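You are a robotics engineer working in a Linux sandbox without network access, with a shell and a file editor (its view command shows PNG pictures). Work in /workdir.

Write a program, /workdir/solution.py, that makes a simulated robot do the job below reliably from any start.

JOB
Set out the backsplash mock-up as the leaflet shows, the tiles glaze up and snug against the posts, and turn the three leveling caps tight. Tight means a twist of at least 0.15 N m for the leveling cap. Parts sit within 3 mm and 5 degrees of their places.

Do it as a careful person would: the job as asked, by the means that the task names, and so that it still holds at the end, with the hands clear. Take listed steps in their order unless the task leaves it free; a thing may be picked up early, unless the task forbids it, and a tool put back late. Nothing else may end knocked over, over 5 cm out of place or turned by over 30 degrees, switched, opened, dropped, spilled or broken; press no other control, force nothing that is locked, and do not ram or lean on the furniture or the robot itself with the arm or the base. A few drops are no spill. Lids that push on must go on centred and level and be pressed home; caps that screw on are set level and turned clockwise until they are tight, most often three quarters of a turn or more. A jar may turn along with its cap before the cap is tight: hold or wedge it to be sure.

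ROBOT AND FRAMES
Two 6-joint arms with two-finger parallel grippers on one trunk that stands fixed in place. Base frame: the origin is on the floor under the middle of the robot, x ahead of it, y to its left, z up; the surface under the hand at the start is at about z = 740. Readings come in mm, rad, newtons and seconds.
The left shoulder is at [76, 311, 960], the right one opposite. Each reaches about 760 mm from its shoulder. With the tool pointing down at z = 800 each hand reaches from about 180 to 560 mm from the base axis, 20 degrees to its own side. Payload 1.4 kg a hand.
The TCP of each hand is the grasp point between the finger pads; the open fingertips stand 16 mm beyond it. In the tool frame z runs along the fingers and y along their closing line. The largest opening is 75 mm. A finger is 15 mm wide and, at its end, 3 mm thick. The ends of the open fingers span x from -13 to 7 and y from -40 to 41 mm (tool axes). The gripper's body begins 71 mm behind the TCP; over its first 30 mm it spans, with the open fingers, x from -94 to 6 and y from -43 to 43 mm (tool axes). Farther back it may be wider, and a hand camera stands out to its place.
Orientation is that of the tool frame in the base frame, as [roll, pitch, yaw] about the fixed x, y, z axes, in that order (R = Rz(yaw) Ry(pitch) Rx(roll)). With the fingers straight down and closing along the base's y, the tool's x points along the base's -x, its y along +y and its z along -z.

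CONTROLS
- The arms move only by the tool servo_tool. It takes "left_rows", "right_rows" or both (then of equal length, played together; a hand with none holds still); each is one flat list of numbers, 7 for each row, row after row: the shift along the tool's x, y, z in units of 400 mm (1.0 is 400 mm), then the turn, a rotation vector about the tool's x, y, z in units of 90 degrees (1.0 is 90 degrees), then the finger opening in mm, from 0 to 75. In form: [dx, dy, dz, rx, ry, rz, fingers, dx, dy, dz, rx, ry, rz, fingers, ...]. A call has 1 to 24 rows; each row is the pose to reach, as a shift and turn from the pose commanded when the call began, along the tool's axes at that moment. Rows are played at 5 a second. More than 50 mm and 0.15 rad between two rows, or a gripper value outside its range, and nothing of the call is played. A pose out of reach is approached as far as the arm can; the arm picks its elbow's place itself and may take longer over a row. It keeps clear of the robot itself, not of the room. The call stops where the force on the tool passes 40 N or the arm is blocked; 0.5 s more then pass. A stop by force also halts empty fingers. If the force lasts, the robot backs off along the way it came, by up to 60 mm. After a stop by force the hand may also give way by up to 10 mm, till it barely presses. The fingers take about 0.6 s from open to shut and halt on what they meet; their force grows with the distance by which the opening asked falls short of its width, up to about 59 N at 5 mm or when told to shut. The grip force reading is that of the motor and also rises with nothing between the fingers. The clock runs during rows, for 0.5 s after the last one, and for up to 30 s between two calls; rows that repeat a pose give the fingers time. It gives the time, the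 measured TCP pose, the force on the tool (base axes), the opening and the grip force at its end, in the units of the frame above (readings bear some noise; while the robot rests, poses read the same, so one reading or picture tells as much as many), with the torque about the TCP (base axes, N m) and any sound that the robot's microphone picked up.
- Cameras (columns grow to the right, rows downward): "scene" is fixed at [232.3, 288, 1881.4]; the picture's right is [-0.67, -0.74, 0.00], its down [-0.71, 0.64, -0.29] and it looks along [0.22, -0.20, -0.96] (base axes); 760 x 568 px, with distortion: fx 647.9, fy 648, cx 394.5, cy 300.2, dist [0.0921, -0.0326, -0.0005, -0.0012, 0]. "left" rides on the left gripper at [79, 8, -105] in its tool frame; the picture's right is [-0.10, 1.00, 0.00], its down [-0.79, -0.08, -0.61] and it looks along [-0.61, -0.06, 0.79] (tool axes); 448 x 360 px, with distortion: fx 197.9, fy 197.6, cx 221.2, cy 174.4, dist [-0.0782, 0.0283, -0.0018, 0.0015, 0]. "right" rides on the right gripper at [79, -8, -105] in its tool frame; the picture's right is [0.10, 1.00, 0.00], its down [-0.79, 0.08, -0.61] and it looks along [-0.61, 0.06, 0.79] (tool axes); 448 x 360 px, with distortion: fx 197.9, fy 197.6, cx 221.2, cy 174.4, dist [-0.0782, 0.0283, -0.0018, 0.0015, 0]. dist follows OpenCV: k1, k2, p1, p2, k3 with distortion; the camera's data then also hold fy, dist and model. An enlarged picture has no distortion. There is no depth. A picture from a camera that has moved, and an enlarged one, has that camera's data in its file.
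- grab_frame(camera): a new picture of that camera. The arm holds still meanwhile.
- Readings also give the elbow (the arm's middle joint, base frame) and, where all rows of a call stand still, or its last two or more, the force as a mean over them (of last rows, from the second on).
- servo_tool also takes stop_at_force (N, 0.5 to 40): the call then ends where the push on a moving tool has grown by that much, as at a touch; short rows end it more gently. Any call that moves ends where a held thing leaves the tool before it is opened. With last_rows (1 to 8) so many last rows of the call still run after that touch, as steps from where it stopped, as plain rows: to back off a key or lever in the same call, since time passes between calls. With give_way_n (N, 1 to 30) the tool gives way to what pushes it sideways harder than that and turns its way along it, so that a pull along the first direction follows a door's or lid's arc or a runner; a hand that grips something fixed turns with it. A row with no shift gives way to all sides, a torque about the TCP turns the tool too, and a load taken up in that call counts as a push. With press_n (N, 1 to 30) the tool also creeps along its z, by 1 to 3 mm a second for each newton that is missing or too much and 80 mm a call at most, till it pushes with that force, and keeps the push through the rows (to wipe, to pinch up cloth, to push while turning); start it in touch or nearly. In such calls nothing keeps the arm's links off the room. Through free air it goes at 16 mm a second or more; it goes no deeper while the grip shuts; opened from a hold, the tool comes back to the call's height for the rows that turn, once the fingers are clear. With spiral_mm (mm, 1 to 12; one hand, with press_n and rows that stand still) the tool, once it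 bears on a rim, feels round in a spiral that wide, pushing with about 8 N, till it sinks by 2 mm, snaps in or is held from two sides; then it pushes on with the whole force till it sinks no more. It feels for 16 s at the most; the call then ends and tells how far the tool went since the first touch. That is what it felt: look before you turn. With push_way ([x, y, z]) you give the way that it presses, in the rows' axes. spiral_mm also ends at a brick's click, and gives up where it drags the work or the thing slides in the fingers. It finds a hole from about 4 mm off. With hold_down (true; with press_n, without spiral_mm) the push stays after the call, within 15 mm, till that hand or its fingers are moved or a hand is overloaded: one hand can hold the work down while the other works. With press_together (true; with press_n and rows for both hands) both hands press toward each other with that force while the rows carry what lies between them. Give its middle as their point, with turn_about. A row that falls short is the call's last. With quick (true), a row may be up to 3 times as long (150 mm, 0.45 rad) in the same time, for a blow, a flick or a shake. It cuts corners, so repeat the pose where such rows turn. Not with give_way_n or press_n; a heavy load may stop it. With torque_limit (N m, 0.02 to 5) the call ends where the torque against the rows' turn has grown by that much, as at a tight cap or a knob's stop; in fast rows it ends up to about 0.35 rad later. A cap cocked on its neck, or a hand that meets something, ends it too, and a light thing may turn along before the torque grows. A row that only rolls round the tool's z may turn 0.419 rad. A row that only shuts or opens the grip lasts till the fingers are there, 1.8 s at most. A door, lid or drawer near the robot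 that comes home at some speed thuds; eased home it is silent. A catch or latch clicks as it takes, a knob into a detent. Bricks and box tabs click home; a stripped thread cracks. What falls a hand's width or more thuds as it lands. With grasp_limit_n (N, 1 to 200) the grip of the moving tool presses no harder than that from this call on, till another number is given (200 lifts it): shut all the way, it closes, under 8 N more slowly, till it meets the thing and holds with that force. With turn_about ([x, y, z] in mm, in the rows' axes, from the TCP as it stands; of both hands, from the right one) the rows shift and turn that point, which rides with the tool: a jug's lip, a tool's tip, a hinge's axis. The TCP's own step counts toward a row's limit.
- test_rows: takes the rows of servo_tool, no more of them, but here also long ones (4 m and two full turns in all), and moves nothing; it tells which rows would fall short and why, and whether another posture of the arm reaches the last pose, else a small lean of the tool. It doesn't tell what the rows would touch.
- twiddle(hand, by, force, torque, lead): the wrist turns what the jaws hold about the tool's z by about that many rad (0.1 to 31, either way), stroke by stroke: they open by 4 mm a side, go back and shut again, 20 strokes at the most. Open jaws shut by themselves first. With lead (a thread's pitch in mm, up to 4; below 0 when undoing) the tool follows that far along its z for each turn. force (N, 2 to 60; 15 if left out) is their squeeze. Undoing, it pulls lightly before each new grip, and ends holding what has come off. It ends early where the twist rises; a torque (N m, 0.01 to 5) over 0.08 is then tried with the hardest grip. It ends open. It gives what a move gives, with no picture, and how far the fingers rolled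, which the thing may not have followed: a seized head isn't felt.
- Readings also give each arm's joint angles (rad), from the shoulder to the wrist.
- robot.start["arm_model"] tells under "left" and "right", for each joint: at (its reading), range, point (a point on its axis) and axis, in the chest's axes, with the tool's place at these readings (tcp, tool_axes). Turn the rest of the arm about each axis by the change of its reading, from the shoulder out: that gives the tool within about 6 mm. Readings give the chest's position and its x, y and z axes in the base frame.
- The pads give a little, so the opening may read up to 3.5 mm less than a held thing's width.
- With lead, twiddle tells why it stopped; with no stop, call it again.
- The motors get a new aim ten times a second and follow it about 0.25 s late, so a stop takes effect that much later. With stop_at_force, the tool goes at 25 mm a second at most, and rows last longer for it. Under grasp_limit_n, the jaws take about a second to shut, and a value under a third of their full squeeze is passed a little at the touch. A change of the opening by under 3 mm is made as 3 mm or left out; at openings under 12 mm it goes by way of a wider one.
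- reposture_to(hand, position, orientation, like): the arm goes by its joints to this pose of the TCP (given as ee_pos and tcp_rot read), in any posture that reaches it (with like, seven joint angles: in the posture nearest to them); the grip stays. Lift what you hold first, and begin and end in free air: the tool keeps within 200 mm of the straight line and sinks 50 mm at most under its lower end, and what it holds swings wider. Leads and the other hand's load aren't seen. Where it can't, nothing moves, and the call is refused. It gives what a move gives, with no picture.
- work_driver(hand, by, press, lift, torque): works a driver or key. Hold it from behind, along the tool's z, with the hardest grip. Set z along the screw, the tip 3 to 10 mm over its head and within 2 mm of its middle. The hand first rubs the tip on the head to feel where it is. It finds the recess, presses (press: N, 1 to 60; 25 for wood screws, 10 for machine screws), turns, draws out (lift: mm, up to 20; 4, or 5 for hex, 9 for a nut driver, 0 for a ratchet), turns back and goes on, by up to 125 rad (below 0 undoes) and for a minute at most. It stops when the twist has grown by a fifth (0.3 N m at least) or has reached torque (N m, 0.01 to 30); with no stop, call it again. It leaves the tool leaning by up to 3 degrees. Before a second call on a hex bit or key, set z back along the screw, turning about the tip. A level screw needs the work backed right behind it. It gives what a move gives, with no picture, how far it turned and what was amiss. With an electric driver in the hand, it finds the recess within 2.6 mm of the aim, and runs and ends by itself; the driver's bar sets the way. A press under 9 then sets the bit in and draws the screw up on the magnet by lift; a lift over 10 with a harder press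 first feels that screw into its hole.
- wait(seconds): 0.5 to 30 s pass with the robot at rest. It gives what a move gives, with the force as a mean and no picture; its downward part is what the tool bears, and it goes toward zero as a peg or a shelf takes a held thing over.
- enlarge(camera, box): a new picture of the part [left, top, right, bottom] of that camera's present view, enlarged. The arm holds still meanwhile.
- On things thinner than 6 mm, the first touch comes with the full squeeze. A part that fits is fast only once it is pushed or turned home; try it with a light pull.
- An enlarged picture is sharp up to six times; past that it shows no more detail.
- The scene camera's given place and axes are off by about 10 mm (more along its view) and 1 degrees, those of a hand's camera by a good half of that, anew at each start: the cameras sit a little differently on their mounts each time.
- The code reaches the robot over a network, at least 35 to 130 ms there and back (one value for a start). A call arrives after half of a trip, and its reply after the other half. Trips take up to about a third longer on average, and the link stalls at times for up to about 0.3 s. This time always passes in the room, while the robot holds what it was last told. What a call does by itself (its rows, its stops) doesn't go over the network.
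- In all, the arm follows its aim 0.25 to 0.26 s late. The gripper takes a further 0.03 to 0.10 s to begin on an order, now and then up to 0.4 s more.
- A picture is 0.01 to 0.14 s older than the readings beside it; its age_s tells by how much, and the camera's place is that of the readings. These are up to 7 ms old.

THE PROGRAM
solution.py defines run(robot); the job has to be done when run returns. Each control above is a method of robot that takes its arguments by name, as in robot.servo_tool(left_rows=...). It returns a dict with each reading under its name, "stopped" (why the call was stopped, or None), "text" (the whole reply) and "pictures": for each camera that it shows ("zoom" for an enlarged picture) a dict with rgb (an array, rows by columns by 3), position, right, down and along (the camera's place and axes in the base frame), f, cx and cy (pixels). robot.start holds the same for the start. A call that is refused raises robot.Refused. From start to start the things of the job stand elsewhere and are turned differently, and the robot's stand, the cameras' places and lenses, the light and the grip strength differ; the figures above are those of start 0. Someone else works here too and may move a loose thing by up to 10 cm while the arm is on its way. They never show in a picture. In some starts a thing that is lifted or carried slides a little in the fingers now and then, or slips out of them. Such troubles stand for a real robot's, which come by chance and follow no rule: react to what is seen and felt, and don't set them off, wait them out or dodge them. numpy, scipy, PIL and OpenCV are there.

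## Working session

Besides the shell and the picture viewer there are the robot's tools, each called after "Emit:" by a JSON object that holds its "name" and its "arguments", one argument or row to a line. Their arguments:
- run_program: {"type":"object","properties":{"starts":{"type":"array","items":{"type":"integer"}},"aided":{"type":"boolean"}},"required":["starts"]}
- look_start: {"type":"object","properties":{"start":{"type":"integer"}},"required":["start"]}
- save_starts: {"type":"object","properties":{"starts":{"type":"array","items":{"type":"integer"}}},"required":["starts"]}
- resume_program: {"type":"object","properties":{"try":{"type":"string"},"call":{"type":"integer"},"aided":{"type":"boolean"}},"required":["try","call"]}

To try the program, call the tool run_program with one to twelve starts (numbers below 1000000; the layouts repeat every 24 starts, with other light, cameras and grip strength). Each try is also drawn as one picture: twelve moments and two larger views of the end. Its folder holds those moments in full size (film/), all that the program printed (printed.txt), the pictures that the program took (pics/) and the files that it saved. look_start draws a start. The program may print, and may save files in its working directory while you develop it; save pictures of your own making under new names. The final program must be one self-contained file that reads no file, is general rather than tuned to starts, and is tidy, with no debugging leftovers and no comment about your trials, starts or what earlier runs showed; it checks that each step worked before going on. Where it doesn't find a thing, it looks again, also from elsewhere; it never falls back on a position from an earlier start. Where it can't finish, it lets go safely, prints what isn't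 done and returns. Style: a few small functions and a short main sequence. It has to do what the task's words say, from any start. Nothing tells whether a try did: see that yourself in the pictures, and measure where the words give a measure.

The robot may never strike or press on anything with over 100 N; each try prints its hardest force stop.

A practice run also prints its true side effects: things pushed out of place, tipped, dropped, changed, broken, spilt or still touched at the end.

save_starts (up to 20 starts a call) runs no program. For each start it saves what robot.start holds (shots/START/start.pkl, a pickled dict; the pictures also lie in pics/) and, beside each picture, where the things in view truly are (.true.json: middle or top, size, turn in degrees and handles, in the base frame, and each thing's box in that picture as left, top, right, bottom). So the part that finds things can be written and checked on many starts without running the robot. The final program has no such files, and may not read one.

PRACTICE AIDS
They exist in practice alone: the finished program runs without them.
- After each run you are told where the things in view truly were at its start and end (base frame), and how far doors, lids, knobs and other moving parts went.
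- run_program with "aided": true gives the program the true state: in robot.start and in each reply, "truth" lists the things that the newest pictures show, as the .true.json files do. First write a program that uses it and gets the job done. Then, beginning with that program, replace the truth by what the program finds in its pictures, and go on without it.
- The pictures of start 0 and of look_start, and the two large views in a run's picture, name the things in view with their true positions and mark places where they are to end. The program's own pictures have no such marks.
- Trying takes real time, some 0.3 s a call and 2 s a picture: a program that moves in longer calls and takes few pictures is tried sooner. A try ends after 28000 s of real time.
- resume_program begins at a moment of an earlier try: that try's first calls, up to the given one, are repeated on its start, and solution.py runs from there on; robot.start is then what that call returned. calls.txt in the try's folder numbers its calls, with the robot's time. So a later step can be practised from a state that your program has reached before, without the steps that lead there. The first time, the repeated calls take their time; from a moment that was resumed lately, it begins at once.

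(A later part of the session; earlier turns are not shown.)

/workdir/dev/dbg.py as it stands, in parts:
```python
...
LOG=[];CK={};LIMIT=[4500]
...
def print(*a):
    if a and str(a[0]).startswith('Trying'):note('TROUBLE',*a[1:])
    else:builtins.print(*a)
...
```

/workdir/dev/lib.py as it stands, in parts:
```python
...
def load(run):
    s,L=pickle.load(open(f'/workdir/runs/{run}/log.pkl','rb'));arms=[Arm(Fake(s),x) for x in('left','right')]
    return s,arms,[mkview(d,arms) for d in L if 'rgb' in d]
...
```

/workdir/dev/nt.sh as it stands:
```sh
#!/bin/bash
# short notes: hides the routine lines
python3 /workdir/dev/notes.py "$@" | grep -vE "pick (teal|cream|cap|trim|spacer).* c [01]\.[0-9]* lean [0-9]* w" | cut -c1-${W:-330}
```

```bash
cd /workdir/dev; cat src/60_plan.py; sed -n 72,112p src/20_shapes.py
```

```text
# ---------------------------------------------------------------- planning

class Slot:
    """Where a part belongs on the board, the offsets (x, y, yaw) through which it slides there, and the force that seats it."""

    def __init__(self, kind, x, y, z=0.0, yaw=0, way=((0, 0, 0),), press=(0, 0, 0)):
        self.kind, self.seat, self.press = kind, shift(x, y, z) @ turn(Z, yaw * DEG), press
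        self.way = [shift(x + dx, y + dy) @ turn(Z, spin * DEG) @ shift(-x, -y) for dx, dy, spin in way]

    def __str__(self):
        return 'the %s at (%.0f, %.0f) on the board' % (self.kind, *self.seat[:2, 3])


# A full tile barely fits between two posts, so it enters corner first and is swung in along the middle post.
CORNER_FIRST = np.array([(6, 13, 4), (6, 6.5, 4), (-10, 6, 4), (-10, 0, 2), (-6, -1.5, 0)])
DIAGONAL = np.array([(5, 5, 0), (-1, -1, 0)])
BETWEEN_POSTS = [Slot('teal tile', 52 * side, 26.8, way=CORNER_FIRST * (side, 1, side), press=(0, -3, 0)) for side in (-1, 1)]
FAR_ROW = BETWEEN_POSTS + [Slot('half tile', 129.8 * side, 26.8, way=DIAGONAL * (side, 1, 1), press=(-2.5 * side, -2, 0))
                           for side in (-1, 1)]
NEAR_ROW = [Slot('teal tile' if side else 'cream tile', 104 * side, -26.8, way=[(4.2 * side, -20, 0)]) for side in (0, -1, 1)]
SPACERS = [Slot('spacer', 52 * side, -30, 1.7, yaw=90) for side in (-1, 1)]
TRIM = Slot('trim', 0, PIN_Y)
CAPS = [Slot('cap', x, 0, TILE_THICK) for x in sorted(POSTS, key=abs)]
SLOTS = FAR_ROW + NEAR_ROW + SPACERS + [TRIM] + CAPS
HOVER, PUSH_GAP, PUSH_HEIGHT, TRAILING, JOINT_ROOM = 45.0, 8.0, 4.0, 2.0, 0.6
SWING = np.array([0, 1, -1, 0]) * DEG
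PITCH, THREAD, FIRST_TURN, TIGHT = 3.0, 12.0, turn(Z, -60 * DEG), 0.15

# How each part is taken: the hand's turns and its shifts along the part, pairs of a sideways tilt and
# the height of the fingertips over the part's underside, and the openings for taking it and letting it go.
Grip = namedtuple('Grip', 'spins shifts stances wide narrow')
FULL_TILE = Grip((0, 180), (-30, -15, 0, 15, 30), [(0, 2.5)], 69, 61)
GRIPS = {
    'teal tile': FULL_TILE,
    'cream tile': FULL_TILE,
    'half tile': Grip((0, 90, 180, 270), (-12, -6, 0, 6, 12), [(0, 2.5)], 69, 60),
    'trim': Grip((0, 180), range(-80, 81, 20), [(0, 5.0), (12, 1.0), (-12, 1.0)], 32, 23),
    'spacer': Grip(np.add.outer((0, 180), (-60, -48, -36, -24, -12, 0, 12, 24, 36, 48, 60, 70, 80, 90, 100, 110)).ravel(), (0,), [(0, 13.0), (0, 17.0)], 32, 27),
    'cap': Grip(range(0, 360, 15), (0,), [(0, 15.0)], 46, 38),
}
PINCH = shift(z=11)


def grasps(kind, leans=range(-30, 56, 5), shifts=None):
    """Tool poses in the part's frame, and what each of them costs."""
    grip = GRIPS[kind]
    spin, along, lean, stance = grid(grip.spins, shifts or grip.shifts, leans, range(len(grip.stances)))
    roll, height = np.array(grip.stances)[stance].T
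    tools = turn(Z, spin * DEG) @ shift(along) @ turn(X, roll * DEG) @ turn(Y, -lean * DEG) @ DOWN @ inv(PINCH)
    tips = np.transpose(grid([FINGER[0, 1], FRONT], (-grip.wide / 2, grip.wide / 2), [TIP]))
    cost = np.abs(lean - 5) / 60 + np.abs(along) / 45 + (stance > 0)
    if kind == 'spacer':
        cost += np.abs(np.sin(spin * DEG)) + 3 * np.abs(np.sin(2 * spin * DEG))
    return shift(z=height - carry(tools, tips)[..., 2].min(-1)) @ tools, cost


def squared(kind, tools):
    """The grasps as they are once the fingers have shut and turned the part flush with their faces."""
    closing = tools[..., :3, Y]
    flush = closing * (1, 1, 0) if kind == 'cap' else closing.round()
    swing = np.arcsin(np.cross(closing, flush / norm(flush, axis=-1, keepdims=True)))
    middle = (tools @ PINCH)[..., :3, 3]
    return to_pose(np.concatenate([middle, swing], -1)) @ shift(*-middle.T) @ tools


def strain(arm, tools):
    """What it costs the arm to take up the poses: more where it has failed and near the limits of its joints, endless beyond.

    With a nearly straight elbow the joints' friction reads as a force that can stop the arm.
    """
    q = arm.joints(tools)
    room, elbow = slack(q), q[..., 2]
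    cost = 3 * np.maximum(0.3 - room, 0) + 3 * np.maximum(STIFF_ELBOW + 0.2 - elbow, 0) + 35 * np.maximum(TAUT_ELBOW - elbow, 0)
    cost += sum(1.5 * np.exp(-np.square((q - posture) / 0.4).sum(-1)) for posture in arm.shunned)
    fine = (room > 0.05) & (slack(arm.joints(shift(z=HOVER) @ tools)) > 0.02)
    return np.where(fine & (body_gap(tools) > 8), cost, np.inf)


def effort(relief, arm, tools, opening):
    """The strain of the poses, and more where the hand comes near something."""
    cost = strain(arm, tools)
    fine = np.isfinite(cost)
    points = carry(tools[fine], hand_points(opening))
    cost[fine] += np.where(relief.clearance(points, 2) > -0.5, 0.6 * (relief.clearance(points, 7) < -0.5), np.inf)
    return cost


def symmetries(kind):
    return turn(Z, np.arange(0, 360, 15 if kind == 'cap' else 180) * DEG)


def seatings(slot):
    """The poses, in the board's frame, in which a part can be brought to its slot, and their costs.

    For more reach a tile may be tilted about its edge at the posts.
    """
    spins, row = symmetries(slot.kind), np.sign(slot.seat[Y, 3])
    tilt, spin = grid((0, 5, 10, 15) if 'tile' in slot.kind else (0,), range(len(spins)))
    return slot.seat @ shift(y=-25 * row) @ turn(X, row * tilt * DEG) @ shift(y=25 * row) @ spins[spin], tilt / 6


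def placing_costs(relief, arm, board, slot, tools):
    """The cost of each seating with each of the grasps."""
    seats, cost = seatings(slot)
    seats = shift(z=6 * (slot is TRIM) + 11 * (slot in CAPS)) @ seats
    stages = [slot.way[0] @ seats] + [seats] * (slot in FAR_ROW) + [seats @ FIRST_TURN] * (slot in CAPS)
    return cost[:, None] + np.max([effort(relief, arm, (board.pose @ stage)[:, None] @ tools, GRIPS[slot.kind].narrow)
                                   for stage in stages], 0)


def crowding(relief, top, thing, poses):
    """How near the thing comes to others in each pose on the table: 0 with room for the hand, endless with none."""
    points = carry(poses, thing.points)
    points[..., 2] = TABLE + 4
    fine = (relief.clearance(points, 1) > 0) & (top.depth(points).min(1) > 20) & (points[..., 0].min(1) > 235)
    return np.where(fine, 2 * (relief.clearance(points, 12) < 0) + (relief.clearance(points, 28) < 0), np.inf)


def free_spots(relief, top, thing):
    """Poses on the table at which the thing can be put down for a new grasp."""
    x, y, yaw = grid(np.arange(290, 600, 40), np.arange(-480, 481, 40), np.arange(0, 180, 180 if thing.kind == 'cap' else 20))
    spots = shift(x, y, TABLE) @ turn(Z, yaw * DEG)
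    return spots[crowding(relief, top, thing, spots) == 0]


Plan = namedtuple('Plan', 'cost thing arm grasp spot')


def plan_move(bench, thing, slot):
    """The best way to take the thing: to its slot, or to a spot from which it can go there.

    What can be dragged nearer is not taken at full stretch.
    """
    tools, cost = grasps(thing.kind)
    held, wide, relief = squared(thing.kind, tools), GRIPS[thing.kind].wide, Relief(bench.all_but(thing))
    slanted = np.where(np.abs((thing.pose @ tools)[:, Z, Y]) > 0.35, np.inf, 0)
    taking = np.array([cost + slanted + effort(relief, arm, thing.pose @ tools, wide) for arm in bench.arms])
    if thing.kind not in TOPPLED:
        taking[np.array([arm.joints(thing.pose @ tools)[:, 2] < TAUT_ELBOW for arm in bench.arms])] = np.inf
    askew = np.where((held * tools)[:, :3, Y].sum(1) < 0.9, np.inf, 0)
    placing = [askew + placing_costs(relief, arm, bench.board, slot, held).min(0) for arm in bench.arms]
    if np.min(placing) == np.inf:
        raise Trouble('no hand reaches the place of %s' % slot)
    plans = [Plan((take + place).min(), thing, arm, tools[(take + place).argmin()], None)
             for arm, take, place in zip(bench.arms, taking, placing)]
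    if min(plan.cost for plan in plans) > 2.5 + np.min(taking) + np.min(cost + placing):
        spots = free_spots(relief, bench.top, thing)
        totals = sum(np.min([via(arm, spots, poses, costs) for arm, costs in zip(bench.arms, both)], 0)
                     for poses, both in ((held, taking), (tools, cost + placing)))
        for i in np.argsort(totals)[:min(12, np.isfinite(totals).sum())]:
            leaving, retaking = (np.array([effort(relief, arm, spots[i] @ poses, wide) for arm in bench.arms]) for poses in (held, tools))
            number, best = np.unravel_index((taking + leaving).argmin(), leaving.shape)
            total = 2 + (taking + leaving).min() + (retaking + cost + placing).min()
            plans.append(Plan(total, thing, bench.arms[number], tools[best], spots[i]))
    if thing.kind in TOPPLED and thing.pose[Z, Z] < 0.9 and min(plan.cost for plan in plans) == np.inf:
        return plan_righting(bench, thing)
    return min(plans, key=lambda plan: plan.cost)


def via(arm, spots, tools, costs):
    """For each spot, the least cost of a grasp that also works there."""
    best = np.argsort(costs)[:min(24, np.isfinite(costs).sum())]
    if len(best) == 0 or len(spots) == 0:
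        return np.full(len(spots), np.inf)
    return (strain(arm, spots[:, None] @ tools[best]) + costs[best]).min(1)


def plan_righting(bench, thing):
    """The best way to pinch a fallen part and put it down so far tipped up that it rights itself, or else better aligned for that."""
    relief, wide, top = Relief(bench.all_but(thing)), GRIPS[thing.kind].wide, thing.pose[:3, Z]
    waist, stable = (20, 35) if thing.kind == 'cap' else (10, 50 if abs(thing.pose[Z, Y]) > 0.5 else 18)
    part = inv(shift(*thing.place + waist * top) @ turn(Z, np.arctan2(top[Y], top[X]))) @ thing.pose
    side, skew, lean, rise = grid((0, 180), (0, -20, 20), range(-35, 56, 10), (1, 4))
    tools = inv(part) @ shift(z=rise) @ turn(Z, (side + skew) * DEG) @ turn(Y, -lean * DEG) @ DOWN @ inv(PINCH)
    places = np.unique(free_spots(relief, bench.top, thing)[:, :2, 3], axis=0)
    tilt, plans = np.arccos(top[Z]) / DEG, []
    for arm in bench.arms:
        taking = np.abs(skew) / 10 + rise / 6 + effort(relief, arm, thing.pose @ tools, wide)
        near = places[np.argsort(norm(places - arm.base[:2, 3] - (370, 0), axis=1))[:8]]
        place, yaw, left = grid(range(len(near)), range(0, 360, 30), [*range(stable, 0, -10), tilt])
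        spots = resting_on(TABLE, thing, shift(*near[place].T) @ turn(Z, yaw * DEG) @ turn(Y, (left - tilt) * DEG) @ part)
        outcome = np.where(left > stable, 12, 4 + left / stable) + np.cos(yaw * DEG)
        for i in np.argsort(taking)[:min(40, np.isfinite(taking).sum())]:
            total = taking[i] + outcome + effort(relief, arm, shift(z=2) @ spots @ squared(thing.kind, tools[i]), wide)
            plans.append(Plan(total.min(), thing, arm, tools[i], spots[total.argmin()]))
    return min(plans, key=lambda plan: plan.cost, default=Plan(np.inf, thing, None, None, None))


def fingertip_poses(arm, point):
    """Tool poses with the lowest corner of the shut fingers at a point, and their costs.

    The rubber of the fingertips only bears up to a lean of 45 degrees.
    """
    away = point - arm.base[:3, 3]
    lean, spin = grid(np.arange(-10, 45, 6), np.arange(-108, 109, 18))
    tools = turn(Z, np.arctan2(away[1], away[0])) @ turn(Y, -lean * DEG) @ turn(Z, spin * DEG) @ DOWN
    tips = carry(tools, FINGER_EDGES[:4])
    weights = np.exp(-2 * tips[..., 2:])
    lowest = (tips * weights).sum(1) / weights.sum(1)
    lowest[:, 2] = tips[..., 2].min(1)
    return shift(*(point - lowest).T) @ tools, np.abs(lean) / 40 + np.abs(spin) / 400


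def distances_to_go(bench, relief, thing, cell):
    """For a grid of shifts of the thing, the cost of dragging it on to where it is easy to take."""
    steps = np.arange(-25, 26) * cell
    poses = shift(*grid(steps, steps)) @ thing.pose
    toll = 1 + crowding(relief, bench.top, thing, poses)
    to_go = np.full(len(poses), np.inf)
    tools, cost = grasps(thing.kind, leans=(-5, 10, 25), shifts=(0,))
    to_go[toll < 5] = 6 * np.min([cost + effort(relief, arm, poses[toll < 5, None] @ tools, GRIPS[thing.kind].wide)
                                  for arm in bench.arms], (0, 2))
    to_go += 2 * toll
    to_go, toll = to_go.reshape(len(steps), -1), toll.reshape(len(steps), -1)
    for _ in steps:
        to_go = np.minimum(to_go, minimum_filter(to_go, 3) + toll)
    return np.minimum(to_go, minimum_filter(to_go, 3) + 4)


def plan_drag(bench, thing, cell=20):
    """The best straight pull, with a fingertip on its top, for a thing that cannot be taken where it lies.

    The trim is pressed behind its middle line, so that it does not tip over.
    """
    relief = Relief(bench.all_but(thing))
    angles = yaw_of(thing.pose) + np.arange(24) * 15 * DEG
    ways = np.column_stack([np.cos(angles), np.sin(angles)])
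    shifts = ways[:, None] * cell * np.arange(1, 21)[:, None]
    moves = shift(shifts[..., 0], shifts[..., 1])
    toll = 1 + crowding(relief, bench.top, thing, moves.reshape(-1, 4, 4) @ thing.pose).reshape(moves.shape[:2])
    left = distances_to_go(bench, relief, thing, cell)[tuple(np.moveaxis(np.int32((shifts / cell).round()) + 25, -1, 0))]
    route = (0.7 * toll.cumsum(1) + left) / 4
    size, best = thing.corners.max(0), Plan(np.inf, thing, None, None, None)
    spots = {(x * (size[0] - inset), y * max(size[1] - inset, 0), inset)
             for inset in (12, 7) for x in (-1, -0.5, 0, 0.5, 1) for y in (-1, 0, 1)}
    for x, y, inset in spots:
        point = carry(thing.pose, [(x, y, size[2])])[0]
        lever = (point - thing.place)[:2]
        skew = (np.abs(ways @ (lever[1], -lever[0])) + np.maximum(-ways @ lever, 0)) / (20 + size[0] / 3) + (12 - inset) / 3
        for arm in bench.arms:
            tools, cost = fingertip_poses(arm, point)
            cost = cost + effort(relief, arm, tools, 0)
            for i in np.argsort(cost)[:min(3, np.isfinite(cost).sum())]:
                total = np.where(np.isfinite(route), 0.0, np.inf)
                total[total == 0] = effort(relief, arm, moves[total == 0] @ tools[i], 0)
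                total = cost[i] + np.maximum.accumulate(total, 1) + route + skew[:, None]
                if total.min() < best.cost:
                    best = Plan(total.min(), thing, arm, inv(thing.pose) @ tools[i], moves.reshape(-1, 4, 4)[total.argmin()] @ thing.pose)
    if thing.kind == 'trim' and best.arm:
        way = (inv(thing.pose) @ best.spot)[:2, 3]
        return best._replace(grasp=shift(y=-TRAILING * way[Y] / norm(way)) @ best.grasp)
    return best


def plan_stroke(bench, thing, points, way, tipping=False):
    """The plan to draw a fingertip along the way, from the best of some points on the thing.

    A thing that is to tip over needs room to rise behind the fingertip.
    """
    relief, move, plans = Relief(bench.all_but(thing)), shift(*way), []
    for arm in bench.arms:
        for point in carry(thing.pose, points):
            tools, cost = fingertip_poses(arm, point)
            cost = cost + np.maximum(effort(relief, arm, tools, 0), effort(relief, arm, move @ tools, 0))
            if tipping:
                cost += np.maximum(((point - carry(tools, FINGER_EDGES[:64])) @ way).max(1) / norm(way) - 5, 0)
            plans.append(Plan(cost.min() + arm.is_parked + norm(point - thing.place) / 100, thing, arm,
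                              inv(thing.pose) @ tools[cost.argmin()], move @ thing.pose))
    return min(plans, key=lambda plan: plan.cost)


def plan_push(bench, tile, way):
    """The plan to stand the shut fingers behind a tile on the board, so that they push it that way as they open."""
    relief, plans = Relief(bench.all_but(tile)), []
    frame = tile.slot.seat @ turn(Z, np.arctan2(-way[X], way[Y]))
    aside, ahead = (inv(bench.board.pose @ frame) @ tile.pose)[:2, 3]
    spin, lean, roll = grid((0, 180), range(-30, 46, 5), (0, 6, 12, 18))
    stroke = PUSH_GAP - ahead
    tools, sinking = turn(Z, spin * DEG) @ turn(Y, -lean * DEG) @ DOWN, stroke * np.sin(roll * DEG)
    tools = turn(X, -roll * DEG) @ turn(Z, TAPER * tools[:, X, Z]) @ tools
    tools = shift(z=PUSH_HEIGHT + 0.7 * sinking - carry(tools, FINGER_EDGES)[..., Z].min(1)) @ tools
    edges = carry(tools, FINGER_EDGES)
    low, high = (extreme(edges, axis=1, initial=start, where=edges[..., Z:] < TILE_THICK) for extreme, start in ((np.min, 99), (np.max, -99)))
    behind = ahead - tile.corners.max(0) @ np.abs(way) - PUSH_GAP
    tools = frame @ shift((aside - low[:, X] - high[:, X]) / 2, behind - high[:, Y]) @ tools
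    for arm in bench.arms:
        cost = np.max([effort(relief, arm, bench.board.pose @ tools, opening) for opening in (0, 2 * stroke)], 0)
        cost += np.where(sinking < 4.5, np.abs(lean) / 12 + roll / 8, np.inf)
        plans.append(Plan(cost.min() + arm.is_parked / 2, tile, arm, tools[cost.argmin()], None))
    return min(plans, key=lambda plan: plan.cost)


def plan_turning(bench, cap):
    """The arm and its tool poses, in the frame of the cap's seat, for the longest clockwise stroke."""
    relief, plans = Relief(bench.all_but(cap)), []
    for lean in range(0, 46, 5):
        tools = turn(Z, -np.arange(72) * 10 * DEG) @ grasps('cap', leans=(lean,))[0][0]
        for arm in bench.arms:
            cost = np.max([effort(relief, arm, bench.board.pose @ cap.slot.seat @ shift(z=z) @ tools, GRIPS['cap'].wide)
                           for z in (0, 12)], 0)
            for first, count in zip(*grid(range(36), range(4, 17))):
                total = cost[first:first + count].max() + lean / 50 + 12 / count + arm.is_parked / 3
                plans.append(Plan(total, cap, arm, tools[first:first + count], None))
    return min(plans, key=lambda plan: plan.cost)

# A finger's cross-sections: tool z, tool x of the back edge, thickness.  Its front edge is at x = 7.
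FINGER = np.array([(16, -5, 2.5), (-11, -33, 7.0), (-40, -64, 16.0), (-58, -105, 23.0), (-70, -105, 23.0)])
FRONT, TIP, TAPER = 7.0, 16.0, 1 / 6
FINGER_EDGES = np.array([(x, y, z) for z, back, thick in np.linspace(FINGER[0], FINGER[1], 28)
                         for x in (back, FRONT) for y in (-thick, thick)])
HAND_BODY = [box((-96, 7), (-48, 48), (-92, -66)), box((-95, -15), (-30, 30), (-150, -92))]
CAMERA_BODY = box((70, 103), (-22, 22), (-138, -105))
HAND_CORNERS = np.vstack([solid.corners for solid in HAND_BODY + [CAMERA_BODY]])


def finger_solids(opening):
    return [Solid([(x, side * (opening / 2 + y), z) for z, back, thick in FINGER[i:i + 2]
                   for x in (back, FRONT) for y in (0, thick)])
            for side in (-1, 1) for i in range(len(FINGER) - 1)]


def hand_points(opening):
    """Points on the outside of the hand, in the tool frame."""
    points = [solid.corners + 4 * np.sign(solid.corners - solid.corners.mean(0)) for solid in HAND_BODY + [CAMERA_BODY]]
    points += [(corners[:, None] + corners[None]).reshape(-1, 3) / 2 for corners in points]
    for z in (16, 12, 7, 1, -6, -14, -24, -34, -46, -58):
        back, thick = (np.interp(-z, -FINGER[:, 0], column) for column in FINGER[:, 1:].T)
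        across = np.linspace(back, FRONT, int((FRONT - back) / (6 if z > -20 else 14)) + 2)
        sides = np.outer((-1, 1), opening / 2 + np.array([0, thick])).ravel()
        points.append(np.transpose(grid(across, sides, [z])))
    return np.unique(np.vstack(points), axis=0)


class Thing:
    """A thing on the table, where it was last seen."""

    def __init__(self, kind, pose, solids=None):
        self.kind, self.pose, self.solids = kind, pose, solids or SHAPES[kind]
        self.corners = np.vstack([solid.corners for solid in self.solids])
        self.slot, self.measured = None, False

    @property
    def place(self):
        return self.pose[:3, 3]
```

```bash
cd /workdir/dev; cat src/40_vision.py src/42_map.py src/44_calib.py
```

```text
# ---------------------------------------------------------------- pictures and edge fitting

PICTURE = np.array([448, 360])


class View:
    """A picture from a hand camera, enlarged round a point if one is given."""

    def __init__(self, arm, point=None, zoom=1.0):
        self.arm, self.q, self.sense, self.width = arm, arm.q, arm.sense, arm.width
        half = PICTURE / zoom / 2
        middle = half
        if point is not None:
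            x, y, z = carry(inv(self.pose), [point])[0]
            camera = arm.robot.start['pictures'][arm.side]
            middle = np.array([camera['cx'], camera['cy']]) + camera['f'] * np.array([x, y]) / max(z, 1)
        middle = np.clip(middle, half, PICTURE - half)
        crop = np.append(middle - half, middle + half).round().astype(int).tolist()
        picture = arm.robot.enlarge(camera=arm.side, box=crop)['pictures']['zoom']
        self.rgb = picture['rgb'].astype(np.float32)
        self.f, self.centre = picture['f'], np.array([picture['cx'], picture['cy']])

    @property
    def tool(self):
        return self.arm.true_pose(self.q, self.sense)

    @property
    def pose(self):
        return self.tool @ self.arm.camera

    def pixels(self, points):
        """Where points given in the camera's frame show."""
        return self.centre + self.f * points[..., :2] / np.maximum(points[..., 2:], 1)

    def shows(self, points, others=(), margin=2.0, hidden_by=1.0):
        """Which points given in the camera's frame are in the picture with nothing in front."""
        pixels = self.pixels(points)
        seen = np.all((pixels > 3) & (pixels < PICTURE - 4), 1) & (points[:, 2] > 20)
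        starts = points * (1 - 4 / norm(points, axis=1, keepdims=True))
        screens = [(self.arm.camera, finger_solids(self.width) + HAND_BODY, margin)]
        screens += [(inv(thing.pose) @ self.pose, thing.solids, hidden_by) for thing in others]
        for camera, solids, grown in screens:
            for solid in solids:
                seen[seen] = ~solid.hides(carry(camera, starts[seen]), camera[:3, 3], grown)
        return seen


def sample_lines(ends, spacing):
    """Points along lines, the direction at each, and the number of its line."""
    way = ends[:, 1] - ends[:, 0]
    counts = np.ceil(norm(way, axis=1) / spacing).astype(int)
    line = np.repeat(np.arange(len(ends)), counts)
    share = np.concatenate([(np.arange(count) + 0.5) / count for count in counts])
    return ends[line, 0] + share[:, None] * way[line], way[line] / norm(way[line], axis=1, keepdims=True), line


def outline(solids, eye, spacing):
    """Points on the silhouette of solids, with directions that have the inside on their left."""
    found = []
    for solid in solids:
        facing = ((eye - solid.edges[:, :1]) * solid.edges[:, 2:]).sum(2) > 0
        rim = solid.edges[facing[:, 0] != facing[:, 1]]
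        points, ways, _ = sample_lines(rim[:, :2], spacing)
        ways *= np.sign((np.cross(ways, points - eye) * (solid.corners.mean(0) - points)).sum(1))[:, None]
        free = np.ones(len(points), bool)
        for other in solids:
            if other is not solid:
                free &= ~other.hides(2 * points - eye, eye, 0.2)
        found.append(np.hstack([points, ways])[free])
    return np.hsplit(np.vstack(found), 2)


def trace_edges(view, image, points, ways, radius, thin):
    """Looks across each expected edge, or thin dark line, for the real one."""
    pixels = view.pixels(points)
    along = view.pixels(points + 0.2 * ways) - pixels
    along /= norm(along, axis=1, keepdims=True) + 1e-9
    inward = np.column_stack([along[:, 1], -along[:, 0]])
    step = max(0.25, radius / 16)
    offsets = np.arange(-radius - 12 * step, radius + 12.5 * step, step)
    profile = 0
    for aside in (-1.5, 0, 1.5):
        spots = ((pixels + aside * along)[:, None] + offsets[:, None] * inward[:, None]).astype(np.float32)
        profile = profile + cv2.remap(image, spots, None, cv2.INTER_CUBIC, borderMode=cv2.BORDER_REPLICATE) / 3
    response = np.where(thin[:, None], 40 * gaussian_filter1d(profile, 3.5, order=2), 10 * gaussian_filter1d(profile, 3.5, order=1))
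    peak = (response * np.exp(-0.5 * (offsets / radius) ** 2))[:, 12:-12].argmax(1) + 12
    rows = np.arange(len(peak))
    for _ in range(3):
        peak += np.sign(response[rows, peak + 1] - response[rows, peak - 1]).astype(int) * (
            np.maximum(response[rows, peak + 1], response[rows, peak - 1]) > response[rows, peak])
    before, strength, after = (response[rows, peak + k] for k in (-1, 0, 1))
    bend = np.minimum(before - 2 * strength + after, -1e-9)
    found = offsets[peak] + step * np.clip((before - after) / (2 * bend), -1, 1)
    return pixels + found[:, None] * inward, inward, strength


def pixel_rates(view, points, normals, pivot):
    """How fast points move along image normals when they shift and turn with `pivot`."""
    pull = np.column_stack([normals, -(normals * points[:, :2]).sum(1) / points[:, 2]]) * view.f / points[:, 2:]
    return np.hstack([pull @ pivot[:3, :3], np.cross(points - pivot[:3, 3], pull) @ pivot[:3, :3]])


FOCUS = shift(z=130)


def sight_edges(view, kind, seen, offset, others, radius, scale):
    """Points on the outline of a shape that sits at `offset` in the frame `seen`, and where the picture has them."""
    power, tint, solids = LOOKS[kind]
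    if kind == 'trim' and (view.pose @ seen)[Z, Y] > 0.7:
        solids = [TRIM_SIDE]
    points, ways = outline(solids, inv(seen @ offset)[:3, 3], max(0.7, 3.5 / scale))
    thin = np.zeros(len(points), bool)
    if kind == 'board' and radius < 7 * scale:
        marks = sample_lines(PRINTED_LINES, 3.5 / scale)
        points, ways = np.vstack([points, marks[0]]), np.vstack([ways, marks[1]])
        thin = np.append(thin, np.ones(len(marks[0]), bool))
    points, ways = carry(offset, points), ways @ offset[:3, :3].T
    keep = view.shows(carry(seen, points), others, 2.0 + 0.3 * radius / scale, 3.0 if kind == 'board' else 0.3)
    if keep.sum() < 12:
        return None
    points, ways, thin = points[keep], ways[keep], thin[keep]
    image = (((view.rgb + 10) / 120) ** power - 1) @ np.float32(tint) / power
    goals, normals, strength = trace_edges(view, image, carry(seen, points), ways @ seen[:3, :3].T, radius, thin)
    trust = np.clip(strength / np.where(thin, 0.04, 0.12), 0, 1) ** 2 * np.where(thin | (kind != 'board'), 1, 0.3)
    return points, ways, thin, goals, normals, strength, trust


class Fit:
    """The pose in which a shape's outline matches a picture best.

    `spread` tells how far the guess may be off, as shifts and turns in the frame `pivot`.
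    `landmarks` are things that are fixed to the shape.
    """

    def __init__(self, view, kind, guess, spread, pivot=None, others=(), search=6.0, landmarks=()):
        self.view = view
        camera = view.pose
        pivot = inv(camera) @ (flat(guess, guess[2, 3]) if pivot is None else pivot)
        lever = inv(pivot) @ inv(camera) @ guess
        step, self.seen, self.score = np.zeros(6), pivot @ lever, 0.0
        scale = view.f / max(abs(self.seen[2, 3] if kind != 'board' else norm(inv(self.seen)[2, 3]) * 1.2), 60)
        finest = max(1.5, 0.7 * scale)
        for radius in [r for r in search * scale * 0.6 ** np.arange(8) if r > finest] + [finest, finest]:
            sights = [sight_edges(view, part.kind, self.seen, inv(guess) @ part.pose, others, radius, scale)
                      for part in [Thing(kind, guess), *landmarks]]
            if not sights[0]:
                return
            points, ways, thin, goals, normals, strength, trust = map(np.concatenate, zip(*filter(None, sights)))
            for k in range(6):
                placed = carry(self.seen, points)
                miss = ((goals - view.pixels(placed)) * normals).sum(1)
                sigma = max(0.3 * finest, 0.5 * radius * 0.75 ** k)
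                weight = trust / (1 + (miss / sigma) ** 2 / 2) ** 2 / sigma ** 2 / 4
                rates = pixel_rates(view, placed, normals, pivot @ shift(*step[:3]))
                stiffness = np.diag(1 / np.square(spread))
                step += np.linalg.solve(rates.T * weight @ rates + stiffness, rates.T @ (weight * miss) - stiffness @ step)
                self.seen = pivot @ to_pose(step) @ lever
        rates = pixel_rates(view, placed, normals, FOCUS)
        self.information = rates.T * weight @ rates
        self.hits = (np.abs(miss) < finest) & (strength > np.where(thin, 0.015, 0.05))
        side = np.round(np.arctan2(ways[:, 1], ways[:, 0]) / (90 * DEG)) % 4 + 4 * thin
        side[len(sights[0][0]):] = -1
        fewest = 9 if kind == 'trim' else 4
        merit = self.hits * (1 - 0.3 * np.abs(miss) / finest)
        self.score = float(np.mean([merit[side == k].mean() for k in range(8) if (side == k).sum() > fewest] or 0))
        self.points = points

    @property
    def pose(self):
        return self.view.pose @ self.seen


def best_fit(view, kind, guesses, *args, enough=0.88, **options):
    """Tries the guesses in turn until one gives a clear match."""
    fits = []
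    for guess in guesses:
        fits.append(Fit(view, kind, guess, *args, **options))
        if fits[-1].score > enough:
            break
    return max(fits, key=lambda fit: fit.score)


def around(pose, pitch, rings):
    """Guesses on a level grid round a pose, the nearest first."""
    x, y = grid(*[pitch * np.arange(-rings, rings + 1)] * 2)
    order = np.argsort(np.hypot(x, y))
    return shift(x[order], y[order]) @ pose


def face(x, y, z):
    return box((-x, x), (-y, y), (z - 0.05, z))


# How each thing stands out: a power and a mix of red, green and blue that is high inside, and its outline.
LOOKS = {
    'board': (2.0, (0, 0.25, 0.5), [face(184.7, 79.7, 0)]),
    'teal tile': (1.5, (-0.7, 0.7, 0.7), [face(49.8, 24.8, 9.9)]),
    'cream tile': (3.0, (0.25, 0.25, 0), [face(49.8, 24.8, 9.9)]),
    'half tile': (3.0, (0.25, 0.25, 0), [face(23.8, 24.8, 9.9)]),
    'trim': (3.0, (0, 0.25, 0.25), [face(173.9, 6.87, 11)]),
    'spacer': (1.0, (0, 1, -1), SHAPES['spacer']),
    'cap': (1.0, (1, -1, 0), SHAPES['cap']),
}
TRIM_SIDE = box((-173.9, 173.9), (6.95, 7), (0.1, 10.9))


# ---------------------------------------------------------------- a map of the table

CELL = 2.0
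MAP = np.stack(np.meshgrid(np.arange(150, 850, CELL), np.arange(-780, 780, CELL), 11, indexing='ij'), -1)[:, :, 0]
TABLE_COLOUR = np.array([0.24, 0.21, 4.38])


def colours(view):
    """Redness, yellowness and brightness against the brown of the table, and where the hand leaves them in view."""
    red, green, blue = np.log(view.rgb + 8).transpose(2, 0, 1)
    image = np.dstack([red - green, green - blue, green])
    brown = np.all(np.abs(image - TABLE_COLOUR) < (0.1, 0.11, 0.55), 2)
    image -= np.median(image[brown], 0) if brown.mean() > 0.05 else TABLE_COLOUR
    rows, columns = grid(np.arange(1.5, PICTURE[1], 4), np.arange(1.5, PICTURE[0], 4))
    rays = np.column_stack([(np.column_stack([columns, rows]) - view.centre) / view.f, np.ones(len(rows))])
    free = cv2.resize(np.uint8(view.shows(400 * rays, margin=6)).reshape(PICTURE[::-1] // 4), red.shape[::-1])
    return np.dstack([image * free[..., None], free]).astype(np.float32)


def mosaic(views, floor):
    """The colours of what lies on a level, from above, blended so that near and steep views count most."""
    total = np.zeros(MAP.shape[:2] + (4,))
    for view in views:
        camera = view.pose
        points = carry(inv(camera), MAP + floor * UP)
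        steepness = (camera[2, 3] - floor) / norm(points, axis=2)
        weight = steepness ** 8 * (points[..., 2] > 30) * (steepness > 0.4)
        total += weight[..., None] * cv2.remap(colours(view), view.pixels(points).astype(np.float32), None, cv2.INTER_LINEAR)
    return (total[..., :3] / np.where(total[..., 3:] > 0, total[..., 3:], np.nan)).transpose(2, 0, 1)


def patches(mask, finest):
    """The outlines, in the table's frame, of the patches of a mask that are at least so many cells wide."""
    mask = cv2.morphologyEx(np.uint8(mask), cv2.MORPH_OPEN, np.ones((finest, finest)))
    contours = cv2.findContours(mask, cv2.RETR_EXTERNAL, cv2.CHAIN_APPROX_NONE)[0]
    return [np.float32(MAP[contour[:, 0, 1], contour[:, 0, 0], :2]) for contour in contours]


def prism(outline, low, high):
    corners = cv2.approxPolyDP(cv2.convexHull(outline), 5, True)[:, 0]
    return Solid([(x, y, z) for x, y in corners for z in (low, high)])


def spot_things(views, floor, known=()):
    """The things on a level whose colour and size show in the views, apart from the known ones."""
    red, yellow, bright = mosaic(views, floor)
    pale = (red + yellow < -0.22) & (red > -0.3)
    found = []
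    for kind, mask, lengths, widths in (
            ('board', pale & (bright > 0.2), (310, 430), (125, 210)),
            ('teal tile', (red < -0.3) & (yellow < -0.1), (82, 125), (38, 72)),
            ('cream tile', pale & (bright > 0.66), (84, 116), (38, 64)),
            ('half tile', pale & (bright > 0.66), (39, 62), (37, 60)),
            ('trim', (red + yellow < -0.25) & (bright > 0.66), (310, 375), (6, 28)),
            ('spacer', (yellow - red > 0.3) & (yellow > 0.1) & (bright > 0.2), (14, 55), (11, 40)),
            ('cap', (red > 0.12) & (red + yellow > 0.25), (28, 85), (24, 55)),
            ('block', (yellow - red > 0.08) & (red > -0.16) & (yellow < 0.22) & (bright > 0.35), (60, 120), (28, 70))):
        mask = cv2.morphologyEx(np.uint8(mask), cv2.MORPH_CLOSE, np.ones((5, 5) if kind == 'block' else (1, 1)))
        for tile in known:
            if 'tile' in tile.kind and tile.slot and kind not in ('spacer', 'cap'):
                cells = (carry(tile.pose, tile.corners) - MAP[0, 0])[:, 1::-1] / CELL
                cv2.fillConvexPoly(mask, cv2.convexHull(np.int32(cells.round())), 0)
        for patch in patches(mask, 21 if kind == 'board' else 3):
            middle, size, angle = cv2.minAreaRect(patch)
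            pose = shift(*middle, BOARD_TOP if kind == 'board' else floor) @ turn(Z, (angle + 90 * (size[1] > size[0])) * DEG)
            sized = lengths[0] < max(size) + CELL < lengths[1] and widths[0] < min(size) + CELL < widths[1]
            if (sized and cv2.contourArea(patch) > 0.55 * size[0] * size[1]
                    and all(norm(thing.place[:2] - middle) > 24 for thing in known if thing.kind == kind)
                    and all(thing.solids[0].depth(pose[:3, 3] + 9 * UP) < 0 for thing in known if thing.kind == 'leaflet')):
                found.append(Thing(kind, pose))
    return found


def read_map(views):
    """The table top, and the things on it."""
    red, yellow, bright = mosaic(views, TABLE)
    brown = (np.abs(red) < 0.11) & (np.abs(yellow) < 0.16) & (bright < 0.4)
    top = prism(max(patches(brown, 15), key=cv2.contourArea), 0, 2000)
    leaflets = [Thing('leaflet', np.eye(4), [prism(patch, TABLE, TABLE + 300)])
                for patch in patches((red + yellow < -0.2) | (red + yellow > 0.25), 11)
                if patch[:, 0].max() > 800 and patch[:, 0].min() > 600 and np.ptp(patch[:, 1]) > 150]
    return top, leaflets + [thing for thing in spot_things(views, TABLE, leaflets) if top.depth(thing.place) > 10]

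# ---------------------------------------------------------------- calibration

def misfits(arm, fits, board, changes):
    """The weighted misfit of an arm's sightings of the board, for each change of its errors and of the board's place."""
    q, sense, seen, information = (np.array(column) for column in zip(*[
        (fit.view.q, fit.view.sense, fit.seen, fit.information) for fit in fits]))
    doubt = inv(information + 1e-4 * np.eye(6)) + np.diag(np.square([0.4, 0.4, 0.4, 0.003, 0.003, 0.003]))
    errors = arm.errors + changes[:, None, :-3]
    boards = board @ shift(changes[:, -3], changes[:, -2]) @ turn(Z, changes[:, -1])
    cameras = arm.true_pose(q, sense, errors) @ arm.lens @ to_pose(errors[..., MOUNT])
    off = to_step(inv(cameras @ FOCUS) @ boards[:, None] @ inv(seen) @ FOCUS)
    return np.einsum('nji,pnj->npi', np.linalg.cholesky(inv(doubt)), off)


def calibrate(arms, fits, board):
    """Improves the errors of both arms and the pose of the board so that all sightings agree."""
    count = len(USUAL_ERRORS)
    changes = np.vstack([np.zeros(count + 3), 1e-5 * np.eye(count + 3)])
    stiffness = np.concatenate([ERROR_SPREAD, ERROR_SPREAD, np.full(3, 100)]) ** -2.0
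    for _ in range(3):
        normal = np.diag(stiffness)
        push = stiffness * np.concatenate([USUAL_ERRORS - arm.errors for arm in arms] + [np.zeros(3)])
        for number, arm in enumerate(arms):
            own = [fit for fit in fits if fit.view.arm is arm]
            free = np.append(np.arange(count) + number * count, 2 * count + np.arange(3))
            for miss, *changed in misfits(arm, own, board.pose, changes) if own else []:
                rates = (np.array(changed) - miss) / 1e-5
                weight = 1 / (1 + miss @ miss / 25)
                normal[np.ix_(free, free)] += weight * rates @ rates.T
                push[free] -= weight * rates @ miss
        change = np.linalg.solve(normal, push)
        for number, arm in enumerate(arms):
            arm.errors = arm.errors + change[number * count:(number + 1) * count]
        board.pose = board.pose @ shift(*change[-3:-1]) @ turn(Z, change[-1])
```

```bash
cd /workdir/dev; cat > t59.py <<'E'
import sys,glob,pickle,re
for run in sys.argv[1:]:
  for d in sorted(glob.glob(f'/workdir/runs/{run}_start*')):
    try: LOG,CK=pickle.load(open(d+'/log.pkl','rb'))
    except Exception: continue
    last=None;out=[];n=0
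    for l in LOG:
        if l[0]=='note' and '] pick ' in l[2]:
            last=(l[1],re.sub(r'\s+',' ',l[2]));n+=1
            if 'trim' in l[2]: out.append('   T '+last[1][:90])
        if l[0]=='call' and 'left the tool' in str(l[4].get('stopped')) and last and l[1]-last[0]<12:
            out.append(f'   DROP +{l[1]-last[0]} {str(l[4]["stopped"])[:18]} '+last[1][:90])
    print(d[14:],n); print('\n'.join(out))
E
python3 t59.py 046 047 050 051 | grep -v '^$' | cut -c1-130
```

```text
046_start48 15
   T [511 t983] pick trim l c 0.00 lean 5 w 13.20 [-0.8 0. -0.4 0. -0.2 0. ]
046_start49 17
   T [642 t1185] pick trim r c 0.00 lean 5 w 13.30 [-1.1 0. -1.1 0. -0.4 0. ]
   T [692 t1285] pick trim r c 1.00 lean 13 w 13.60 [-1.1 -0. -1.1 0. -0.2 0. ]
046_start50 16
   DROP +1 stopped in row 7 ( [143 t298] pick teal tile r c 0.00 lean 5 w 49.30 [ 0.5 0. 0.5 0. -1. 0. ]
   T [538 t1003] pick trim r c 1.77 lean 12 w 13.30 [ 0.4 0. 3.1 0. 0.1 -0. ]
046_start51 18
   T [764 t1341] pick trim l c 2.46 lean 0 stage w 13.20 [0.4 0. 0. 0. 0. 0. ]
   T [784 t1384] pick trim r c 0.00 lean 5 w 13.20 [ 1.3 0. 1.4 0. -0.5 0. ]
046_start52 14
   T [529 t1001] pick trim r c 3.23 lean 23 w 13.20 [-0.4 0. 0.4 -0. -0. 0. ]
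046_start53 15
   T [555 t1003] pick trim l c 3.07 lean 46 w 12.90 [ 0.5 0. -0. -0. 0.1 0. ]
046_start54 15
   T [614 t1111] pick trim l c 1.17 lean 19 w 13.10 [-0.3 0. 1.6 0. -0.1 -0. ]
046_start55 13
   T [515 t961] pick trim r c 1.94 lean 41 w 12.90 [-0.5 0. 0.6 0. -0.1 -0. ]
046_start56 14
   T [553 t990] pick trim l c 1.87 lean 37 w 13.10 [1.6 0. 0.8 0. 0.5 0. ]
046_start57 17
   T [715 t1397] pick trim l c 3.40 lean 28 w 13.20 [-1.5 0. -0.8 0. 0.4 -0. ]
046_start58 15
   T [528 t986] pick trim l c 2.51 lean 46 w 13.10 [ 1.1 0. 1.3 0. -0.1 0. ]
046_start59 16
   T [624 t1167] pick trim r c 2.60 lean 41 w 13.00 [ 0.4 -0. -0.4 -0. 0.7 -0. ]
047_start60 18
   T [764 t1439] pick trim l c 2.64 lean 46 w 13.10 [-0.3 0. 0.1 0. 0.2 0. ]
047_start61 15
   T [625 t1148] pick trim r c 3.12 lean 45 w 13.10 [-0.4 0. -0.5 0. 0.3 0. ]
047_start62 17
   DROP +1 stopped in row 7 ( [328 t607] pick teal tile l c 1.49 lean 45 w 49.10 [-1.7 0. 0.3 0. 0. 0. ]
   T [607 t1074] pick trim r c 0.00 lean 5 w 13.40 [ 0.3 0. -0.2 0. -0.2 0. ]
047_start63 15
   T [577 t1080] pick trim r c 2.32 lean 46 w 13.10 [ 0.1 0. -0.6 -0. 0.1 -0. ]
047_start64 16
   T [685 t1251] pick trim r c 4.28 lean 37 w 13.20 [-0.5 0. -0.7 0. -0.2 0. ]
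047_start65 13
   T [544 t954] pick trim r c 3.10 lean 28 w 13.00 [-0.5 0. 0.9 0. -0. -0. ]
047_start67 13
   T [477 t860] pick trim r c 1.12 lean 50 w 12.90 [-1. 0. -0.6 0. -0.1 0. ]
047_start68 16
   T [756 t1394] pick trim l c 1.66 lean 28 w 13.20 [ 0.7 0. 1.4 0. -0. -0. ]
047_start69 16
   T [655 t1205] pick trim l c 2.07 lean 23 w 13.20 [ 0.5 -0. 0.6 0. 0.4 -0. ]
047_start70 11
047_start75 17
   T [650 t1194] pick trim l c 2.00 lean 5 stage w 13.20 [ 0.5 0. -0.2 0. 0.2 0. ]
   T [668 t1232] pick trim r c 0.00 lean 5 w 12.90 [-1.1 0. -1.2 0. -0.2 0. ]
047_start90 14
   T [708 t1346] pick trim l c 2.80 lean 46 w 13.00 [ 0.6 0. 1.7 -0. 0.1 -0. ]
050_start71 16
   T [604 t1114] pick trim l c 3.24 lean 46 w 13.00 [ 1.2 0. -0. 0. 0.1 0. ]
050_start72 16
   T [514 t987] pick trim l c 0.00 lean 5 w 13.30 [-1.8 0. -1.4 0. -0.4 0. ]
   T [586 t1174] pick trim l c 0.00 lean 5 w 13.10 [ 0.1 0. 0.5 0. -0.3 0. ]
050_start73 13
   T [538 t998] pick trim r c 0.00 lean 5 w 13.00 [ 1.5 0. 1.8 0. -0. 0. ]
050_start74 17
   T [649 t1129] pick trim r c 1.75 lean 12 w 13.40 [-0.1 0. 1.6 0. -0.1 0. ]
050_start76 14
   T [515 t950] pick trim r c 3.06 lean 23 w 13.20 [-0. -0. 1.4 0. 0. -0. ]
050_start77 13
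   T [531 t1016] pick trim l c 3.10 lean 46 w 13.00 [ 0.2 0. 0.2 -0. 0.4 0. ]
050_start78 18
   T [761 t1404] pick trim l c 1.12 lean 16 w 13.30 [ 1.3 0. 3.1 -0. 0.5 -0. ]
   T [808 t1506] pick trim l c 0.00 lean 5 w 13.30 [-0.2 0. -0.2 0. -0.2 0. ]
050_start79 13
   T [599 t1111] pick trim r c 3.12 lean 45 w 12.90 [-2. 0. -1. 0. -0.2 0. ]
050_start80 16
   T [698 t1147] pick trim l c 1.85 lean 37 w 13.10 [-0.8 0. -0.2 0. -0. 0. ]
050_start81 17
   T [753 t1418] pick trim r c 2.36 lean 28 w 13.30 [-0.3 0. -0.6 -0. 0. 0. ]
050_start82 15
   T [588 t1051] pick trim l c 2.54 lean 46 w 13.00 [-1.5 0. 0. -0. -0.1 0. ]
050_start83 15
   T [647 t1166] pick trim l c 2.29 lean 28 w 13.20 [-0. 0. 0.8 -0. 0.1 0. ]
051_start103 13
   T [557 t1040] pick trim r c 3.34 lean 40 w 13.00 [-0.2 0. -1.4 0. -0.2 0. ]
051_start84 23
   DROP +1 stopped in row 4 ( [173 t350] pick half tile l c 0.27 lean 5 w 49.10 exp 50 [-0.8 0. -0.8 0. -0.1 0. ]
   DROP +1 stopped in row 6 ( [238 t471] pick half tile r c 2.58 lean 25 stage w 47.00 exp 48 [-0.2 -0. 0.2 -0. -0.2 -0.
   T [988 t1817] pick trim l c 2.64 lean 46 w 13.10 [ 1.7 0. 1. -0. 0.1 0. ]
051_start85 13
   T [637 t1154] pick trim r c 3.06 lean 45 w 12.90 [ 2.4 0. 2.1 0. -0.1 0. ]
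   DROP +1 stopped in row 12  [637 t1154] pick trim r c 3.06 lean 45 w 12.90 [ 2.4 0. 2.1 0. -0.1 0. ]
051_start86 16
   T [654 t1184] pick trim r c 0.00 lean 5 w 13.40 [-1.2 0. -0.6 0. 0.1 0. ]
051_start87 15
   DROP +1 stopped in row 4 ( [168 t333] pick half tile r c 1.18 lean 35 w 49.00 exp 50 [-1.1 0. -1.1 0. -0.1 0. ]
   T [624 t1170] pick trim r c 2.82 lean 19 w 13.40 [-0.4 0. 0.8 0. -0.1 -0. ]
051_start88 17
   T [588 t1074] pick trim r c 4.35 lean 37 w 13.10 [2.1 0. 3.3 0. 0. 0. ]
   DROP +1 stopped in row 13  [588 t1074] pick trim r c 4.35 lean 37 w 13.10 [2.1 0. 3.3 0. 0. 0. ]
   T [640 t1184] pick trim r c 3.87 lean 37 w 13.10 [-0.1 -0. 0.1 0. -0. 0. ]
051_start89 19
   DROP +1 stopped in row 9 ( [102 t195] pick teal tile l c 0.67 lean 45 w 49.00 [-2.3 0. -0.2 0. -0.7 -0. ]
   T [783 t1418] pick trim l c 1.33 lean 28 w 13.10 [-0.3 0. 0.4 -0. 0. 0. ]
051_start91 18
   T [753 t1388] pick trim r c 1.26 lean 45 w 12.90 [ 0.6 0. 0.2 0. -0.1 0. ]
051_start92 15
   T [605 t1183] pick trim l c 1.76 lean 28 w 13.10 [-0. 0. 1.3 0. 0.1 -0. ]
051_start93 16
   T [550 t1098] pick trim l c 2.23 lean 23 w 13.20 [ 0.2 -0. 1.5 0. -0.3 -0. ]
051_start94 15
   T [524 t954] pick trim r c 1.69 lean 46 w 13.10 [ 0.8 0. 0.8 -0. 0.2 -0. ]
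051_start99 18
   DROP +1 stopped in row 4 ( [162 t315] pick half tile r c 3.25 lean 30 w 46.70 exp 48 [ 1.6 0. 0.5 -0. -0.1 -0. ]
   T [696 t1322] pick trim l c 2.00 lean 5 stage w 13.10 [0.2 0. 2.1 0. 0. 0. ]
   T [715 t1363] pick trim r c 0.00 lean 5 w 13.10 [-1.2 0. -0.4 0. -0.2 0. ]
```

```bash
cd /workdir/dev; ls ../runs/051_start89/film | tr '\n' ' '; cat ov.py; cat mont.py; cat p15.py; cat ed.py; cat chk.py; ./nt.sh 051_start87 | grep -n -A8 "536 t982" | cut -c1-150
```

```text
00_0s.png 01_47s.png 02_105s.png 03_236s.png 04_375s.png 05_581s.png 06_799s.png 07_991s.png 08_1222s.png 09_1681s.png 10_2077s.png 11_2376s.png import pickle,sys,glob,cv2,numpy as np
from util import mont
d=glob.glob(f'/workdir/runs/{sys.argv[1]}')[0];L=pickle.load(open(d+'/log.pkl','rb'))[0]
views=[l[1] for l in L if l[0]=='view'];first=views[0];files=sorted(glob.glob(d+'/pics/*_zoom.png'),key=lambda f:int(f.split('/')[-1].split('_')[0]))[-len(views):]
ims=[];lab=[];k=2;sc=.7
for a in sys.argv[2:]:
    if '.' in a: sc=float(a);continue
    n=min(views,key=lambda v:abs(v-int(a)));im=cv2.cvtColor(cv2.imread(files[views.index(n)]),cv2.COLOR_BGR2RGB);im=cv2.resize(im,None,fx=k,fy=k,interpolation=cv2.INTER_CUBIC);t=str(n)
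    F=[l for l in L if l[0]=='fit' and l[1]==n and l[7] is not None]
    for kind in {l[2] for l in F}:
        G=[l for l in F if l[2]==kind]
        for l in (G if len(G)<4 else [max(G,key=lambda l:l[3])]):
            t+=f' {kind} {l[3]:.2f}'
            for p,h in zip(l[7],l[8]):cv2.circle(im,tuple(np.int32((p+.5)*k)),1,(0,255,0) if h else (255,0,255),-1)
    ims.append(im);lab.append(t);print(t)
mont(ims,'/tmp/m.png',3 if len(ims)!=4 and sc<.75 else 2 if sc>.55 else 4,sc,lab)
import sys,numpy as np
from PIL import Image,ImageDraw
def mont(files,out,cols=3,scale=1):
    ims=[Image.open(f).convert('RGB') for f in files]
    w,h=ims[0].size;w=int(w*scale);h=int(h*scale)
    M=Image.new('RGB',(w*cols,h*((len(ims)+cols-1)//cols)))
    for i,(im,f) in enumerate(zip(ims,files)):
        im=im.resize((w,h),Image.LANCZOS);ImageDraw.Draw(im).text((3,3),f.split('/')[-1],fill=(255,255,0));M.paste(im,(w*(i%cols),h*(i//cols)))
    M.save(out)
if __name__=='__main__': mont(sys.argv[4:],sys.argv[1],int(sys.argv[2]),float(sys.argv[3]))
def go(robot):
    b=restore(robot,list(CKS.values())[0]);BB[0]=b
    for a in b.arms:a.held=None;a.read(robot.start);a.aim=a.q;a.adrift=True;a.opening=a.width;a.shunned=[]
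    t=[t for t in b.things if t.kind=='trim'][0];t.pose=shift(596.3,-123.4,740)@turn(Z,yaw_of(t.pose));t.measured=False
    fill(b,TRIM,hang_trim,snug_trim)
def run(robot): harness(robot,go)
def sub(f,a,b,n=1):
    f='/workdir/dev/'+(f if '/' in f or not f[0].isdigit() else 'src/'+f.replace('.py','')+'.py')
    s=open(f).read(); assert s.count(a)==n,(f,a,s.count(a))
    open(f,'w').write(s.replace(a,b))
def cut(f,a,b,new):
    f='/workdir/dev/'+(f if '/' in f or not f[0].isdigit() else 'src/'+f.replace('.py','')+'.py')
    s=open(f).read(); i=s.index(a); j=s.index(b,i+1) if b else len(s)
    open(f,'w').write(s[:i]+new+s[j:])
import sys,re,numpy as np
# input lines: label bx by byaw ; kind x y yaw ...
S={'h':[(130,27),(-130,27)],'t':[(52,27),(-52,27),(104,-27),(-104,-27)],'c':[(0,-27)],'s':[(52,-30),(-52,-30)],'r':[(0,-60)],'k':[(0,0),(104,0),(-104,0)]}
for line in sys.stdin:
    p=[x.split() for x in line.split(';')];bx,by,a=map(float,p[0][1:]);c,s=np.cos(np.radians(a)),np.sin(np.radians(a));out=[]
    for k,x,y,*w in p[1:]:
        d=np.array([c*(float(x)-bx)+s*(float(y)-by),-s*(float(x)-bx)+c*(float(y)-by)]);e=min((d-q for q in S[k]),key=np.linalg.norm)
        out.append('%s %.1f,%.1f'%(k,*e)+('!' if np.linalg.norm(e)>2.4 else ''))
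    print(p[0][0],' | '.join(out))
57:[536 t982] TROUBLE the trim is not where it was
58-[540 t990] end True [ 1.2 0.9 0.2 -0.4 0.1 0.4] true-me None
59-[542 t996] TROUBLE the trim is not where it was
60-[546 t1003] end True [ 1.1 1.2 0.1 -0.4 0.1 0.3] true-me None
61-[548 t1009] TROUBLE the trim is not where it was
62-[552 t1016] end True [ 1.1 0.9 -0. -0.4 0.1 0.5] true-me None
63-[561 t1037] drag trim r to [672.1 -97.1] got [ 671.4 -106.7]
64-[565 t1044] end True [-0.5 0.4 0.6 -0.4 0.1 0.1] true-me None
65-[567 t1051] TROUBLE the trim is not where it was
```

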